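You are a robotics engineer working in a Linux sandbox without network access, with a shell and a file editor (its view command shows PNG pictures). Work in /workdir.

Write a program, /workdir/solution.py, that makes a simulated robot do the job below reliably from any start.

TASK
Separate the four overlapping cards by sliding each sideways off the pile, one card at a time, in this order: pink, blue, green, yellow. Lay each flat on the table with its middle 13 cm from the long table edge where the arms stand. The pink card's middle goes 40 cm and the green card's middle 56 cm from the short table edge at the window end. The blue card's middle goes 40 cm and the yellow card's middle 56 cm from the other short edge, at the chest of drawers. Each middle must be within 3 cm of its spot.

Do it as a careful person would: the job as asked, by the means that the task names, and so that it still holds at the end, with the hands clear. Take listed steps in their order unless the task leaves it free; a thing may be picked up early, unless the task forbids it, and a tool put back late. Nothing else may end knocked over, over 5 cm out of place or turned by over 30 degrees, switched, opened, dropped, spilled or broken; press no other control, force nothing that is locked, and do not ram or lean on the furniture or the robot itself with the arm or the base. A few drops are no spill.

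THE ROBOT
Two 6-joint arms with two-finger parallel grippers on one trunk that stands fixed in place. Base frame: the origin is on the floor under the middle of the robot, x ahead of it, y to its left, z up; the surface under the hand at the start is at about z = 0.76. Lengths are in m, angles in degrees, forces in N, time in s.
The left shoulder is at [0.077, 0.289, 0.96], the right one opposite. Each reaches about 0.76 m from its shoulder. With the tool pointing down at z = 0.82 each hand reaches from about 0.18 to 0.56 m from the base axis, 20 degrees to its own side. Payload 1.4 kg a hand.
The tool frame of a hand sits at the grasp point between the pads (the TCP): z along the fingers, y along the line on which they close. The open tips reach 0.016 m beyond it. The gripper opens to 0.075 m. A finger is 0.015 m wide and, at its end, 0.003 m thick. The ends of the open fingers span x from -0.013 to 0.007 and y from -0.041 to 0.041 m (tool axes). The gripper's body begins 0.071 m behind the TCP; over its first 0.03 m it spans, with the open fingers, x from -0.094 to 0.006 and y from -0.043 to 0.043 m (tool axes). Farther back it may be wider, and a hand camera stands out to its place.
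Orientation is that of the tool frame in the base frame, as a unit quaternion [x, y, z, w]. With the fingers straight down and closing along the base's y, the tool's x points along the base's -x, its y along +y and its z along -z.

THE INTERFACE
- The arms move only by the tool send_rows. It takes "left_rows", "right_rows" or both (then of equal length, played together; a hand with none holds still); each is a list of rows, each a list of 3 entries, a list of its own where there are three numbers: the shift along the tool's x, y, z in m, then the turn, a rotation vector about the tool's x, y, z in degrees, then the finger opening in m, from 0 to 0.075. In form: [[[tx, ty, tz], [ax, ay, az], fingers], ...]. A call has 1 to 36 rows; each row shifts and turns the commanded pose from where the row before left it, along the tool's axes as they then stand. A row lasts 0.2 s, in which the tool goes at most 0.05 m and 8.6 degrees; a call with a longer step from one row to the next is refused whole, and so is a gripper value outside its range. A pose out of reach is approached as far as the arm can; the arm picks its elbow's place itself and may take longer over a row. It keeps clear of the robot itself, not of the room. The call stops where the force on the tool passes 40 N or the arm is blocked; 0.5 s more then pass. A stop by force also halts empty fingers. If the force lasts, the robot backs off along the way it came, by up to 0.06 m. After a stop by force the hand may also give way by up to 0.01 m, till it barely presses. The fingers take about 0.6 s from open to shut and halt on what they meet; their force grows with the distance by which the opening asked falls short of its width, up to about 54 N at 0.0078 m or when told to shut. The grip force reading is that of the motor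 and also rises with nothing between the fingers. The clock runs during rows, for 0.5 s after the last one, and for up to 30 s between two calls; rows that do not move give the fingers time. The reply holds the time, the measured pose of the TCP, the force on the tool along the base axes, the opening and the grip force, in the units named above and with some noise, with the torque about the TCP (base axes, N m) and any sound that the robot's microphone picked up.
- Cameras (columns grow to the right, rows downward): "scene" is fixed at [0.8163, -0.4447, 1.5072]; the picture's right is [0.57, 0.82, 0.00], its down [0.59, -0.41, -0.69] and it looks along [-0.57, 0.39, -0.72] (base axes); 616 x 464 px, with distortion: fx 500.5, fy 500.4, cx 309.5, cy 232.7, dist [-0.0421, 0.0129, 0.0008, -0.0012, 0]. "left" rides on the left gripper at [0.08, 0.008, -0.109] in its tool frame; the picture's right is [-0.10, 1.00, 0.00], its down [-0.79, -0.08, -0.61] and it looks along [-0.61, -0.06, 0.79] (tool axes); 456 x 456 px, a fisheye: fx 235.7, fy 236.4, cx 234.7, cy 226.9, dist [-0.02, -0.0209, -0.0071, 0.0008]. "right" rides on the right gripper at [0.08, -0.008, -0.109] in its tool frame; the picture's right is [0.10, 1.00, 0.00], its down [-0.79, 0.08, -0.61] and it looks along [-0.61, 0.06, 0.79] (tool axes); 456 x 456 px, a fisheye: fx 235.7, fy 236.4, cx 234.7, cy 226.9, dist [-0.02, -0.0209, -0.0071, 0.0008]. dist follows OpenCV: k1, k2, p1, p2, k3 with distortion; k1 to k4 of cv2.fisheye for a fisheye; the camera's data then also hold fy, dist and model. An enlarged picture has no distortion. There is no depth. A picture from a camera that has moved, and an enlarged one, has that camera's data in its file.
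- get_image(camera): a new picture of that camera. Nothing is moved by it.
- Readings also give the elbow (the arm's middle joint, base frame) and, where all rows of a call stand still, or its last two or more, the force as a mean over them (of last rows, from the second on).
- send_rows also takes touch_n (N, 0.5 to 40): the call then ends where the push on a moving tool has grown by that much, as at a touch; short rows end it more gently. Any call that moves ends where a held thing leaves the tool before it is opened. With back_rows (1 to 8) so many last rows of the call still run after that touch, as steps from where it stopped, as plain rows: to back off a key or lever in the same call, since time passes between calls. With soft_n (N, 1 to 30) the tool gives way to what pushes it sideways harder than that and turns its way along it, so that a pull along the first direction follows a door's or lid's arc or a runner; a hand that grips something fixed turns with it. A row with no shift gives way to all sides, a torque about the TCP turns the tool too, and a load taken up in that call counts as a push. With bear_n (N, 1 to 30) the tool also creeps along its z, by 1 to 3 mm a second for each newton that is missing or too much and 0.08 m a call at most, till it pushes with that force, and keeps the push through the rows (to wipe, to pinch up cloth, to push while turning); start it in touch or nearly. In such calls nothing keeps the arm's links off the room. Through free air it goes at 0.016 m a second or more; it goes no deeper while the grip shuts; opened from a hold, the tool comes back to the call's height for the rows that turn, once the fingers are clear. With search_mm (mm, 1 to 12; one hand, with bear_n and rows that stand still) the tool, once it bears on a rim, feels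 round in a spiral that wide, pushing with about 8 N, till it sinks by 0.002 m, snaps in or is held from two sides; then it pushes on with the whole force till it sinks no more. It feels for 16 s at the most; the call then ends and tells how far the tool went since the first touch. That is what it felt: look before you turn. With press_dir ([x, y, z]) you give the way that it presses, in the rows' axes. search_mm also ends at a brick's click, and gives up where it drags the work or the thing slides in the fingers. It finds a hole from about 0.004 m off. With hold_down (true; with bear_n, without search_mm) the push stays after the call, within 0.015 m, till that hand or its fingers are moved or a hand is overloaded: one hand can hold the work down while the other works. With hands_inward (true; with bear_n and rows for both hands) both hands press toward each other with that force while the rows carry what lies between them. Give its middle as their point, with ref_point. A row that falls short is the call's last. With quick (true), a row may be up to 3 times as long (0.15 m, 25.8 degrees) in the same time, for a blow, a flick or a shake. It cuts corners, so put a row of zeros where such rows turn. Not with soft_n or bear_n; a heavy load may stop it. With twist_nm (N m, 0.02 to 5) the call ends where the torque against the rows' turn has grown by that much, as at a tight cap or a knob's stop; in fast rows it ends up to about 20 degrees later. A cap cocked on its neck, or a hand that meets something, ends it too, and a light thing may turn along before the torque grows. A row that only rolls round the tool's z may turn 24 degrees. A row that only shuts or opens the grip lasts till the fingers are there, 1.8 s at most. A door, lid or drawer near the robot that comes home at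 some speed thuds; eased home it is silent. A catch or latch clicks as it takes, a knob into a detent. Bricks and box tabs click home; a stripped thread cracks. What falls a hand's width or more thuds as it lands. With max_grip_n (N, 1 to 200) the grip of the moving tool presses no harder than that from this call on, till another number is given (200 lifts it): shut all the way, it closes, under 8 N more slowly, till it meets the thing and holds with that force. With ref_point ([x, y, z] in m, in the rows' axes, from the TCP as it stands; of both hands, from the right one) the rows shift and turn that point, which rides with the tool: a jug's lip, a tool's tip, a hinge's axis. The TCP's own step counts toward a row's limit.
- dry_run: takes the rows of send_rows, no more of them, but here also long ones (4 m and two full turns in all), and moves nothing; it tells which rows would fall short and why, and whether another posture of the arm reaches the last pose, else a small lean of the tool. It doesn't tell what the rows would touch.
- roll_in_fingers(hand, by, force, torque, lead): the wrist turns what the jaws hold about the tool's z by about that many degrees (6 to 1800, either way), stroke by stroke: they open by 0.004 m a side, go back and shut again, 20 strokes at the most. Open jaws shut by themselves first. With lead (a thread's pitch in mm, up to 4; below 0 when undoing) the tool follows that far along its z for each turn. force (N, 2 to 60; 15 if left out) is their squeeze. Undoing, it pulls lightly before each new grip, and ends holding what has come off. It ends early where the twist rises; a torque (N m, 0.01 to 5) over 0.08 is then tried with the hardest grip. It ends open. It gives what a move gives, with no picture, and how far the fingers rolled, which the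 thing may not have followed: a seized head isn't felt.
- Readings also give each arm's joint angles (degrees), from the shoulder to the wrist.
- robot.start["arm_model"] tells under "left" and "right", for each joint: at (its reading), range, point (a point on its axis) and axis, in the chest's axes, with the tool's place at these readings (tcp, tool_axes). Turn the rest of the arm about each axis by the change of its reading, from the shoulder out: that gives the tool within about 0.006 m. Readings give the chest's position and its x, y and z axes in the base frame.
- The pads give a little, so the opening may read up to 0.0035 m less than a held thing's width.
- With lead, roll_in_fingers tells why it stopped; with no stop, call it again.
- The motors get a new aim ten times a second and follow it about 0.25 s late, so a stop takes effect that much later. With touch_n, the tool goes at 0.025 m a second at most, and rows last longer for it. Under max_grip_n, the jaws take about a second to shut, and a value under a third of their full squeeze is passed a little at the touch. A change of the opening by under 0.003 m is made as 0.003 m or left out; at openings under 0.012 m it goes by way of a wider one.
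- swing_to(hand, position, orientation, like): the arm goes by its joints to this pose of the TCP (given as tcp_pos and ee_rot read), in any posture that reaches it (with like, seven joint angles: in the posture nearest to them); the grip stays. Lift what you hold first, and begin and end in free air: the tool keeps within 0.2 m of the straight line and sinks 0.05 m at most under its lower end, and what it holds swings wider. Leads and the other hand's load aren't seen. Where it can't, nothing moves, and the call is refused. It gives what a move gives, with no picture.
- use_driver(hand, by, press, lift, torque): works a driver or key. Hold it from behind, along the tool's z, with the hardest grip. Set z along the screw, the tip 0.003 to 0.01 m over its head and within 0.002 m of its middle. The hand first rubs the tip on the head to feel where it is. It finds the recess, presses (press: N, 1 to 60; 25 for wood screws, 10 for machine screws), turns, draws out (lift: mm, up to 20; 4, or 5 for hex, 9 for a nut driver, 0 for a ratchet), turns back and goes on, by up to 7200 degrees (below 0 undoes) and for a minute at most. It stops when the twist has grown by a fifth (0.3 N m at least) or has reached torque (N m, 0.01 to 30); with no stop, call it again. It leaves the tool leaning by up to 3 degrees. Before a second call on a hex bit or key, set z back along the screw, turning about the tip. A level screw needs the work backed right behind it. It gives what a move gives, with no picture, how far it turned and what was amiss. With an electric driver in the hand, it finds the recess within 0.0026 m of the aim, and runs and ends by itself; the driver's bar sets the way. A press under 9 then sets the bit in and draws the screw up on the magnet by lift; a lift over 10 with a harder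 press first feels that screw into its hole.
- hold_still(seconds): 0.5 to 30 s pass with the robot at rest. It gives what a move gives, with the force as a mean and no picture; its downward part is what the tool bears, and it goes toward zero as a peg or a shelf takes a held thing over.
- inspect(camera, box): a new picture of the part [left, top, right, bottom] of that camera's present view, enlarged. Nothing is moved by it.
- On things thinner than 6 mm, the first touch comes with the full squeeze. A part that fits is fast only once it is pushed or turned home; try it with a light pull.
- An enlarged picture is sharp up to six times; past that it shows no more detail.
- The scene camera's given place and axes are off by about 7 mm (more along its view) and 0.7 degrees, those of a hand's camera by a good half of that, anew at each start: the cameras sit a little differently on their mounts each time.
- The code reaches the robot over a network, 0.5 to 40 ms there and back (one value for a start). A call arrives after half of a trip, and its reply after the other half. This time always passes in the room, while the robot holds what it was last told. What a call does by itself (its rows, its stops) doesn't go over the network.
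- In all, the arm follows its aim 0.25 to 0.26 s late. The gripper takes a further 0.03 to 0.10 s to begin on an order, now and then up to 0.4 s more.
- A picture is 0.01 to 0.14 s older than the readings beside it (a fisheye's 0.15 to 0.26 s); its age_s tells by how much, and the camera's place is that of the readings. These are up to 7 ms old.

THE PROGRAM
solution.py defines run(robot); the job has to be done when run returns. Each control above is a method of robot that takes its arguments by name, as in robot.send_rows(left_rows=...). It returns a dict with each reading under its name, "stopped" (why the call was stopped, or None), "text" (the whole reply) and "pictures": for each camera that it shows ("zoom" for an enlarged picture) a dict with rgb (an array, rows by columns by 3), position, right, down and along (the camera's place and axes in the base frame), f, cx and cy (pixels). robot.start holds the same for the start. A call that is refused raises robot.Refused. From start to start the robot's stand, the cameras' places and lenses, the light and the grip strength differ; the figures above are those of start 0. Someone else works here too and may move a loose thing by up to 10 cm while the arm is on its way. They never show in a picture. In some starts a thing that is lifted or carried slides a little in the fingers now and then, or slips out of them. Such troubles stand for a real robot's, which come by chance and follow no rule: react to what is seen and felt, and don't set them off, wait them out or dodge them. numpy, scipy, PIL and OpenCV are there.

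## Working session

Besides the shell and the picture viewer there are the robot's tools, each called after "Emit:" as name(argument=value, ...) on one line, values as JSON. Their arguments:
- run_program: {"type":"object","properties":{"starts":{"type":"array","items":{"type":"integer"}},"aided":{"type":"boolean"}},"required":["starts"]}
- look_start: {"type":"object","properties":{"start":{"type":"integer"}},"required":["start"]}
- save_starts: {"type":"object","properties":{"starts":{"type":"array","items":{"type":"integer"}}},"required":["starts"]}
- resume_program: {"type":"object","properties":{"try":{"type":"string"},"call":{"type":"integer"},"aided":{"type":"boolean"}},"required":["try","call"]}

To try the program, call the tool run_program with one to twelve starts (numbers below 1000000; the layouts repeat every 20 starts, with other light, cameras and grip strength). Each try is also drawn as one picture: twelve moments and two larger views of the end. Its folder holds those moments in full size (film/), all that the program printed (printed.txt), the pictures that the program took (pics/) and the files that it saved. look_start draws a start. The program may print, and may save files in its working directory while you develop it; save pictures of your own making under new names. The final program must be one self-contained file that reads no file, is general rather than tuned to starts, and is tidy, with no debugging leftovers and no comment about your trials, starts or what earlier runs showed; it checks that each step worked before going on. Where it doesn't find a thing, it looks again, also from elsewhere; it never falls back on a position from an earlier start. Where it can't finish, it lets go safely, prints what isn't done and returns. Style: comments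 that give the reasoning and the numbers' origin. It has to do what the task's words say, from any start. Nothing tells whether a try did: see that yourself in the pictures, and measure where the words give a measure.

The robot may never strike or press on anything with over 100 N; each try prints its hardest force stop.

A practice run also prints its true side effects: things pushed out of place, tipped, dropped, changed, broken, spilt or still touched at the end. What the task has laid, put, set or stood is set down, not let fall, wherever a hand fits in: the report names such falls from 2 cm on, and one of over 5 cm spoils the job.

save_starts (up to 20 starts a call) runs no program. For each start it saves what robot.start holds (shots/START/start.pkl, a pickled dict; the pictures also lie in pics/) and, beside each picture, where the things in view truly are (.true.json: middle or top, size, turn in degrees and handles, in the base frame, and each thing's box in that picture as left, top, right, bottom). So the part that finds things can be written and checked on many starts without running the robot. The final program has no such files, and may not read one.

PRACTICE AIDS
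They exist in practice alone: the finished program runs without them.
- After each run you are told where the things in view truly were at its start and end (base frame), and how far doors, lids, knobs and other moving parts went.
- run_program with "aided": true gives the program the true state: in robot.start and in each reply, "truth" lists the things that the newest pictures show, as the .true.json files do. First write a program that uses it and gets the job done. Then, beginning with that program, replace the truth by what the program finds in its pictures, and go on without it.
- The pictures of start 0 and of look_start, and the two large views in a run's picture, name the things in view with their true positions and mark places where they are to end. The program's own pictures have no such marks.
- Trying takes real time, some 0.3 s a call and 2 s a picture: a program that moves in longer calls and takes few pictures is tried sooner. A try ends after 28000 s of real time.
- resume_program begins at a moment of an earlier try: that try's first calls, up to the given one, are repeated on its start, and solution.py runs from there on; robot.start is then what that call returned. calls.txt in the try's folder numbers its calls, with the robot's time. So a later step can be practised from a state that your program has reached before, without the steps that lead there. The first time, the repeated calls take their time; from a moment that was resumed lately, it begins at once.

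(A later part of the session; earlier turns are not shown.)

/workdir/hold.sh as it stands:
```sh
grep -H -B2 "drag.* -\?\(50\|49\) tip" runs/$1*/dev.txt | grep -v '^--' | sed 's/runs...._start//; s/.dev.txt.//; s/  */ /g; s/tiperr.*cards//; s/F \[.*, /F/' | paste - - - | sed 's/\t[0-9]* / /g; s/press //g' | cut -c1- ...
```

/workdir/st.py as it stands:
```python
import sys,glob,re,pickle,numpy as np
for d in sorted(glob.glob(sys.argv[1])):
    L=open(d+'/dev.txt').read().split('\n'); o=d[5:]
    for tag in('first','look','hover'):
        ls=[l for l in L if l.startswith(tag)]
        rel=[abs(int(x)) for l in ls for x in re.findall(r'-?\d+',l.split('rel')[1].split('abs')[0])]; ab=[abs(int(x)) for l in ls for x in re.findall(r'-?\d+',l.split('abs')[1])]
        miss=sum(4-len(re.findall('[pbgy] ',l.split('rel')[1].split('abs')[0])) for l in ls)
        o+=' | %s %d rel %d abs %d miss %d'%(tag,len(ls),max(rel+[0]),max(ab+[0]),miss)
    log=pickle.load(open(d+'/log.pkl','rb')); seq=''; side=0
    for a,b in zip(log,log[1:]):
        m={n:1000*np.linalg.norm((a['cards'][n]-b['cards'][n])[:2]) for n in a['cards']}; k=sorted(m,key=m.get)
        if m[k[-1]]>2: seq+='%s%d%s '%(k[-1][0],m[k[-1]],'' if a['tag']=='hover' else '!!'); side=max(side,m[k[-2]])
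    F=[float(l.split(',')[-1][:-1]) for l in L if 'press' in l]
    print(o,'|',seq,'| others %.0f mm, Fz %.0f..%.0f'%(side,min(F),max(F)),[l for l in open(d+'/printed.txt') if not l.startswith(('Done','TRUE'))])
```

```bash
cd /workdir && cat parts/p3_arms.py parts/p4_job.py
```

```text
# ---------------------------------------------------------------- the arms

DOWN = Rot.from_quat([0, 1, 0, 0])  # fingers straight down, the hand's camera looking ahead and down
TIP = np.array([0.0, 0.0, 0.016])  # the fingertips in the tool frame
WRIST = np.array([-0.044, 0.0, -0.257])  # from the fingertips to the wrist's pitch axis, by the arm's model
JOINTS = [0, 1, 3, 4, 5, 6]  # the third of the model's seven joints is fixed

# The joints act as springs with dry friction. Both are fitted to how far the tool trails its command.
STIFFNESS = np.array([80.0, 80.0, 80.0, 10.0, 10.0, 10.0])  # N m a radian
FRICTION = np.array([0.5, 1.3, 1.3, 0.15, 0.1, 0.05])  # N m
DRAG = 0.55  # the force that it takes to slide a card, for each newton that presses on it

HOVER_Z = TABLE_Z + 0.045  # clear of the cards, though the tool may hang a centimetre low
FAST, SLOW = 0.18, 0.04  # m a second: in free air, and near the table
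ROW_TIME, ROW_TURN, ROWS_A_CALL = 0.2, 5.0, 36  # a row may turn by 8.6 degrees


def leaning(lean):
    """The tool's orientation with the fingers leaning from the vertical by these degrees along x and y."""
    return Rot.from_rotvec([lean[1], -lean[0], 0], degrees=True) * DOWN


class Arm:
    """One arm with its fingers shut. A pose is the place of the fingertips and the orientation of the tool."""

    def __init__(self, robot, side):
        self.robot, self.side = robot, side
        self.model = robot.start["arm_model"][side]
        self.chest = np.array(robot.start["chest position"])
        self.base = (self.chest + self.model["point"][0])[:2]
        self.read(robot.start)
        self.aim = self.tip, self.rot  # rows go on from the commanded pose, which no reading gives

    def read(self, reply):
        self.rot = Rot.from_quat(reply[self.side + "_ee_rot"])
        self.tip = np.array(reply[self.side + "_tcp_pos"]) + self.rot.apply(TIP)

    def forward(self, turns):
        """The pose, and its rates by each joint, with the joints turned this far from the model's readings."""
        rot = Rot.from_matrix(np.transpose(self.model["tool_axes"]))
        points = np.vstack([np.array(self.model["point"])[JOINTS], self.model["tcp"] + rot.apply(TIP)]) + self.chest
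        axes = np.array(self.model["axis"])[JOINTS]
        for i, turn in enumerate(turns):
            spin = Rot.from_rotvec(axes[i] * turn)
            points[i:] = spin.apply(points[i:] - points[i]) + points[i]
            axes[i:] = spin.apply(axes[i:])
            rot = spin * rot
        return points[-1], rot, np.hstack([np.cross(axes, points[-1] - points[:-1]), axes]).T

    def jacobian_at(self, tip, rot):
        """The pose's rates by each joint at this pose, found by damped Newton steps."""
        turns = np.zeros(6)
        for _ in range(30):
            at, turned, jacobian = self.forward(turns)
            error = np.r_[tip - at, (rot * turned.inv()).as_rotvec()]
            if np.linalg.norm(error) < 1e-3:
                break
            turns += np.linalg.solve(jacobian.T @ jacobian + 1e-3 * np.eye(6), jacobian.T @ error).clip(-0.3, 0.3)
        return jacobian

    def lead(self, tip, rot, push, heading):
        """The command at which the soft arm is in this pose, pushing with this force and moving along the heading.

        A command that just lay under the table would tilt the wrist and jam the fingers when they are pulled."""
        jacobian = self.jacobian_at(tip, rot)
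        rates = np.linalg.solve(jacobian, np.r_[heading, 0, 0, 0])
        ahead = jacobian @ ((jacobian[:3].T @ push + FRICTION * np.tanh(rates / 0.3)) / STIFFNESS)
        return tip + ahead[:3], Rot.from_rotvec(ahead[3:]) * rot

    def posture(self, places, sideways):
        """One orientation for all these places on the table, the hand leaning to its own side by so many degrees."""
        far = max(places, key=lambda place: np.linalg.norm(place - self.base)) - self.base
        for extra in range(0, 31, 2):
            # Leaning outward gains reach; with the wrist 0.48 m from the arm's base the elbow is still well bent.
            rot = leaning(np.array([10.0, -SIGN[self.side] * sideways]) + extra * far / np.linalg.norm(far))
            if max(np.linalg.norm(place + rot.apply(WRIST)[:2] - self.base) for place in places) < 0.48:
                break
        return rot

    def look_out(self, place, height):
        """The pose for a view from near this place: on the arm's own side, where the wrist can still point down."""
        across = SIGN[self.side] * np.clip(SIGN[self.side] * (place[1] - self.base[1]), -0.15, 0.3)
        ahead = np.clip(place[0] - self.base[0], 0.16, np.sqrt(0.39 ** 2 - across ** 2))
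        return np.r_[self.base + (ahead, across), TABLE_Z + height], leaning((4, 0))

    def line_to(self, tip, rot, speed):
        """The poses, one a row, from the present command to this one."""
        first_tip, first_rot = self.aim
        spin = (rot * first_rot.inv()).as_rotvec(degrees=True)
        count = 1 + int(max(np.linalg.norm(tip - first_tip) / (speed * ROW_TIME), np.linalg.norm(spin) / ROW_TURN))
        return [(first_tip + part * (tip - first_tip), Rot.from_rotvec(part * spin, degrees=True) * first_rot)
                for part in np.arange(1, count + 1) / count]

    def row_to(self, tip, rot):
        last_tip, last_rot = self.aim
        self.aim = tip, rot
        shift = last_rot.inv().apply(tip - rot.apply(TIP) - last_tip + last_rot.apply(TIP))
        return [shift.tolist(), (last_rot.inv() * rot).as_rotvec(degrees=True).tolist(), 0.0]

    def move(self, tip, rot, speed):
        follow(self.robot, {self: self.line_to(tip, rot, speed)})

    def press(self, place, rot, force):
        """Lowers the fingertips in steps of 5 mm till they stop following, and then bears down with the force.

        The force reading can't tell the touch: the joints' friction in it is larger than the push."""
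        self.move(*self.lead(np.r_[place, TABLE_Z + 0.032], rot, push=np.zeros(3), heading=-UP), SLOW)
        place = 2 * place - self.tip[:2]  # still in free air, make up for what the arm misses by
        last_height = np.inf
        for z in TABLE_Z + np.arange(0.015, -0.036, -0.005):  # the fingers may hang low, or trail by 2 cm
            self.move(*self.lead(np.r_[place, z], rot, push=np.zeros(3), heading=-UP), SLOW)
            if last_height - self.tip[2] < 0.0015 and abs(self.tip[2] - TABLE_Z) < 0.025:
                self.move(*self.lead(self.tip, rot, push=-force * UP, heading=np.zeros(3)), SLOW)
                return
            last_height = self.tip[2]
        raise Hindered(f"the {self.side} fingertips don't bear on the table's top")

    def drag(self, way, rot, force):
        """Draws the pressing fingertips along the way, and once more by as much as they fall short."""
        length = np.linalg.norm(way)
        first, heading = self.tip, np.r_[way, 0] / length
        push = force * (DRAG * heading - UP)
        steps = np.linspace(0, length, 2 + int(length / (SLOW * ROW_TIME)))
        poses = [self.lead(first + step * heading, rot, push, heading) for step in steps]
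        follow(self.robot, {self: self.line_to(*poses[0], SLOW) + poses[1:]})
        short = length - (self.tip - first) @ heading
        if short > 0.003:
            self.move(*self.lead(first + (length + min(short, 0.02)) * heading, rot, push, heading), SLOW)

    def let_go(self):
        """Unloads the joints where they stand, so that the fingers don't flick the card, and rises."""
        if self.tip[2] < HOVER_Z - 0.015:
            self.move(self.tip, self.rot, SLOW)
            self.move(np.r_[self.tip[:2], HOVER_Z + 0.01], self.rot, 2 * SLOW)


def follow(robot, paths):
    """Takes the arms together through their lists of poses, and gives them two rows to settle."""
    count = max(map(len, paths.values())) + 2
    rows = {arm: [arm.row_to(*pose) for pose in poses + poses[-1:] * (count - len(poses))]
            for arm, poses in paths.items()}
    for first in range(0, count, ROWS_A_CALL):
        reply = robot.send_rows(**{arm.side + "_rows": rows[arm][first:first + ROWS_A_CALL] for arm in paths})
        for arm in paths:
            arm.read(reply)
        if reply["stopped"] or "out of reach" in reply["text"]:
            for arm in paths:
                arm.aim = arm.tip, arm.rot
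            raise Hindered(reply["stopped"] or "a pose is out of reach")


# ---------------------------------------------------------------- laying the cards out

NEAR, NEAR_ENOUGH = 0.010, 0.020  # aimed at, and accepted: this leaves 10 mm of the tolerance for the measuring
PRESS, HARDEST_PRESS, HOLD = 6.5, 12.0, 3.0  # on the card that is slid, if it slips, and on its neighbour
CREEP = 1.09  # the fingertips creep over a card by about a tenth of its way
# A look follows as soon as a card is off the pile (they overlap by 2 cm), and before it gets to its spot.
STROKE_OFF_PILE, LONGEST_STROKE = 0.05, 0.22
MOST_STROKES = 30  # three a card will do where nothing goes wrong

# Where a hand looks from, in turn, till the things are found: its shift ahead, its shift toward its own end of
# the table, and its height. From low down the table fills the picture, and sunlit cards aren't washed out.
LOOKS_AT_TABLE = [(0, 0, 0.2), (0, 0, 0.2), (0, 0.08, 0.2), (0.04, -0.05, 0.2), (0.1, 0.04, 0.2),
                  (0, 0.14, 0.15), (-0.04, 0, 0.2), (0, -0.12, 0.2)]
LOOKS_AT_CARDS = [(0, 0, 0.2), (0.03, -0.1, 0.1), (0.03, -0.2, 0.12), (0.06, -0.05, 0.06), (0, 0.08, 0.2),
                  (0.1, -0.12, 0.2), (0.05, -0.2, 0.06)]
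GUESSED_TABLE_SLACK, KNOWN_TABLE_SLACK = 0.2, 0.004  # m and rad: before and after the survey


def on_table(table, side, from_long_edge, from_short_edge):
    """The place that lies so far from the long edge and from the short edge at this side."""
    short_edge = table[2] if side == "left" else table[3]
    return axes_of(table[0]) @ (table[1] + from_long_edge, short_edge - SIGN[side] * from_short_edge)


def points_on(card):
    """A grid of 3 mm over the card."""
    grid = np.stack(np.meshgrid(np.linspace(-1, 1, 51), np.linspace(-1, 1, 37)), -1).reshape(-1, 2)
    return (grid * HALF_CARD) @ axes_of(card[2]).T + card[:2]


def overlap(card, other):
    """The share of the card that lies on or under the other one, or within the 3 mm that both are measured to."""
    return np.mean(depth_in(other, points_on(card)) > -0.003)


def place_to_press(card, others, way):
    """Near the card's middle, so that it doesn't turn, but 4 cm from its outline and from other cards if it can."""
    points = points_on(card)
    room = np.min([depth_in(card, points)] + [-depth_in(other, points) for other in others], axis=0).clip(max=0.04)
    best = card[:2] - (CREEP - 1) * way / 2  # from here the fingertips creep across the middle
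    return points[np.argmax(room - 0.2 * np.linalg.norm(points - best, axis=1))]


def place_to_hold(card, others):
    """Where to hold down the neighbour that overlaps the card most, well away from the card; None if it lies free."""
    overlaps = [overlap(card, other) for other in others]
    if not any(overlaps):
        return None
    neighbour = others[np.argmax(overlaps)]
    points = points_on(neighbour)
    # Near the overlap the hold would clamp a card that lies below, and near the outline it might miss.
    points = points[depth_in(neighbour, points) > 0.03]
    return points[np.argmax(-depth_in(card, points) - 0.2 * np.linalg.norm(points - neighbour[:2], axis=1))]


class Job:
    """What is known of the table, the cards and the cameras, and the steps that lay the cards out."""

    def __init__(self, robot):
        self.robot = robot
        self.arms = {side: Arm(robot, side) for side in SIGN}
        self.corrections = {camera: np.zeros(6) for camera in ("scene", *SIGN)}
        self.table = None
        self.cards, self.ways = {}, {}  # by the last look: each card's pose and its way to its spot

    def take_views(self, sides):
        """New views from the scene camera and from these hands' cameras."""
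        pictures = {camera: self.robot.get_image(camera=camera)["pictures"][camera] for camera in ("scene", *sides)}
        return {camera: View(camera, pictures[camera], self.corrections[camera], self.table) for camera in pictures}

    def raise_hands(self, table, ahead, outward, height):
        """Raises each hand to where its camera sees the cards and its corner of the table, if that is known."""
        paths = {}
        for side, arm in self.arms.items():
            # The camera, 8 cm behind the fingers, is best right over the long edge: the top's front face is hidden.
            place = arm.base + (0.19, SIGN[side] * 0.15) if table is None else on_table(table, side, 0.08, 0.34)
            paths[arm] = arm.line_to(*arm.look_out(place + (ahead, SIGN[side] * outward), height), FAST)
        with suppress(Hindered):  # pictures from where the hands have got to may do as well
            follow(self.robot, paths)

    def survey(self):
        """Finds the table's long edge and both ends. Two looks from different places have to agree on them."""
        last = None
        for look in LOOKS_AT_TABLE:
            self.raise_hands(last, *look)
            views = self.take_views(SIGN)
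            if all(side in views[side].names for side in SIGN):
                table, _ = measure(views.values(), first_guess_of_table(views.values()), GUESSED_TABLE_SLACK)
                if last is not None and np.abs(table - last).max() < 0.02:
                    self.table = table
                    self.corrections = {camera: view.correction for camera, view in views.items()}
                    return
                last = table
        raise Failure("the table's edges weren't found")

    def look(self):
        """Measures all four cards, and their ways to their spots, against the table's edges in the same pictures."""
        self.ways = {}
        for look in LOOKS_AT_CARDS:
            self.raise_hands(self.table, *look)
            table, self.cards = measure(self.take_views(SIGN).values(), self.table, KNOWN_TABLE_SLACK)
            self.ways = {name: on_table(table, side, FROM_LONG_EDGE, distance) - self.cards[name][:2]
                         for name, (side, distance) in SPOTS.items() if name in self.cards}
            if len(self.cards) == len(SPOTS):
                return
        raise Failure("not all cards were found")

    def close_up(self, name, arms):
        """With these hands over the cards, checks that those in hand still lie there; returns the fingertips' errors.

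        The fingertips lie up to 15 mm from where they are read. A hand's camera rides with them, and shows that."""
        views = self.take_views([arm.side for arm in arms])
        _, cards = measure(views.values(), self.table, KNOWN_TABLE_SLACK)
        shifts = {seen: card[:2] - self.cards[seen][:2] for seen, card in cards.items()}
        for seen, shift in shifts.items():
            # Up to 3 cm the fingertips still land on their card.
            if overlap(self.cards[seen], self.cards[name]) and np.linalg.norm(shift) > 0.03:
                raise Hindered(f"the {seen} card has been moved")
        drift = np.median(list(shifts.values()), axis=0) if shifts else 0  # what all share is a shift of the fit
        return {arm: (views[arm.side].error_at(arm.tip)[:2] - drift).clip(-0.02, 0.02) for arm in arms}

    def stroke(self, name, force):
        """Slides the card toward its spot. Returns how far it should have gone, or 0 if that was broken off."""
        side = SPOTS[name][0]
        mover, holder = self.arms[side], self.arms[OTHER[side]]
        card, others = self.cards[name], [self.cards[other] for other in SPOTS if other != name]
        hold = place_to_hold(card, others)
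        length = min(np.linalg.norm(self.ways[name]), LONGEST_STROKE if hold is None else STROKE_OFF_PILE)
        way = self.ways[name] * length / np.linalg.norm(self.ways[name])
        place = place_to_press(card, others, way)
        # Leaning apart by 5 and 18 degrees, the hands clear each other with their fingertips 9 cm apart.
        rot = mover.posture([place, place + CREEP * way], sideways=5)
        presses = {}
        if hold is not None and SIGN[side] * (place - hold)[1] > 0.09:
            presses[holder] = hold, holder.posture([hold], sideways=18), HOLD
        presses[mover] = place, rot, force
        try:
            follow(self.robot, {arm: arm.line_to(np.r_[at, HOVER_Z], lean, FAST)
                                for arm, (at, lean, _) in presses.items()})
            errors = self.close_up(name, presses)
            for arm, (at, lean, load) in presses.items():
                arm.press(at - errors[arm], lean, load)
            mover.drag(CREEP * way, rot, force)
            return length
        except Hindered as why:
            print(f"A stroke on the {name} card was broken off: {why}")
            return 0.0
        finally:
            mover.let_go()
            holder.let_go()

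    def lay_out(self):
        """Works on the first card in the task's order that isn't at its spot, till none is left."""
        limits, forces = dict.fromkeys(SPOTS, NEAR), dict.fromkeys(SPOTS, PRESS)
        self.look()
        for _ in range(MOST_STROKES):
            for name in SPOTS:
                miss = np.linalg.norm(self.ways[name])
                if miss > limits[name]:
                    break
                limits[name] = NEAR_ENOUGH  # a card that is laid is only touched again if it has been moved
            else:
                return
            length = self.stroke(name, forces[name])
            self.look()
            if length and miss < NEAR_ENOUGH:
                limits[name] = NEAR_ENOUGH  # the soft arm does no better than with one small correction
            elif length and miss - np.linalg.norm(self.ways[name]) < length / 2:
                forces[name] = min(1.4 * forces[name], HARDEST_PRESS)  # the card slipped under the fingers

    def clear_hands(self):
        for arm in self.arms.values():
            with suppress(Hindered, self.robot.Refused):
                arm.let_go()
        with suppress(self.robot.Refused):
            self.raise_hands(self.table, *LOOKS_AT_CARDS[0])

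    def report(self):
        for name in SPOTS:
            if name not in self.ways:
                print(f"Not done: where the {name} card lies isn't known.")
                continue
            miss = np.linalg.norm(self.ways[name])
            verdict = "Done" if miss < TOLERANCE else "Not done"
            print(f"{verdict}: the {name} card is {100 * miss:.1f} cm from its spot.")


def run(robot):
    job = Job(robot)
    try:
        job.survey()
        job.lay_out()
    except (Failure, robot.Refused) as why:
        print(f"The job was given up: {why}")
    job.clear_hands()
    job.report()
```

```bash
cd /workdir && python3 st.py 'runs/015*'; sh hold.sh 015; cat mk.sh; python3 -m pyflakes solution.py 2>&1 | head
```

```text
015_start10 | first 2 rel 5 abs 3 miss 0 | look 8 rel 8 abs 5 miss 0 | hover 7 rel 12 abs 8 miss 0 | p50 p204 b53 b205 g48 g130 y182  | others 2 mm, Fz 2..7 ['(0, 0.08, 0.2) [True, True](0.04, -0.05, 0.2) [True, True](0.1, 0.04, 0.2) [True, True](0, 0.14, 0.15) [True, True](-0.04, 0, 0.2) [True, True](0, -0.12, 0.2) [True, True]\n']
015_start13 | first 2 rel 8 abs 3 miss 0 | look 9 rel 6 abs 5 miss 0 | hover 8 rel 4 abs 7 miss 2 | p48 p194 b55 b213 b17 g45 g124 y188  | others 2 mm, Fz 2..8 ['(0, 0.08, 0.2) [True, True](0.04, -0.05, 0.2) [True, True](0.1, 0.04, 0.2) [True, True](0, 0.14, 0.15) [True, True](-0.04, 0, 0.2) [True, True](0, -0.12, 0.2) [True, True]\n']
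10 right 3.0 0 0 z 28 10 6 0 -1 -1 F2.1] left 6.5 -1 1 z 27 11 6 1 1 0 F6.8] drag 1 50  p 1 50 -3°|g -1 2 1°
10 left 3.0 2 0 z 27 10 5 4 3 3 F2.4] right 6.5 -1 0 z 28 12 6 1 0 -1 -1 F6.8] drag 1 -50  b 3 -52 -1°
10 right 3.0 0 0 z 28 10 6 1 -1 -2 -2 F2.8] left 6.5 0 2 z 28 11 6 2 1 1 F7.0] drag -4 50  g -1 47 0°
13 right 3.0 0 2 z 26 8 4 -1 -1 -2 F3.2] left 6.5 -1 0 z 27 9 6 2 1 1 F5.8] drag 1 50  p -2 46 -3°
13 left 3.0 0 1 z 23 7 6 6 F4.4] right 6.5 -3 -3 z 28 7 6 0 F5.4] drag 1 -50  b 2 -53 1°
13 right 3.0 1 0 z 26 6 2 0 -1 -1 F2.5] left 6.5 0 0 z 27 11 6 4 3 2 F7.0] drag -5 50  g -5 45 -2°
cd /workdir; cat parts/p1_head.py parts/p2_vision.py parts/p3_arms.py parts/p4_job.py $1 > solution.py; python3 -c "import solution"; awk 'length>120{print FILENAME": "FNR}' parts/p?_*.py
python3.13: No module named pyflakes
```

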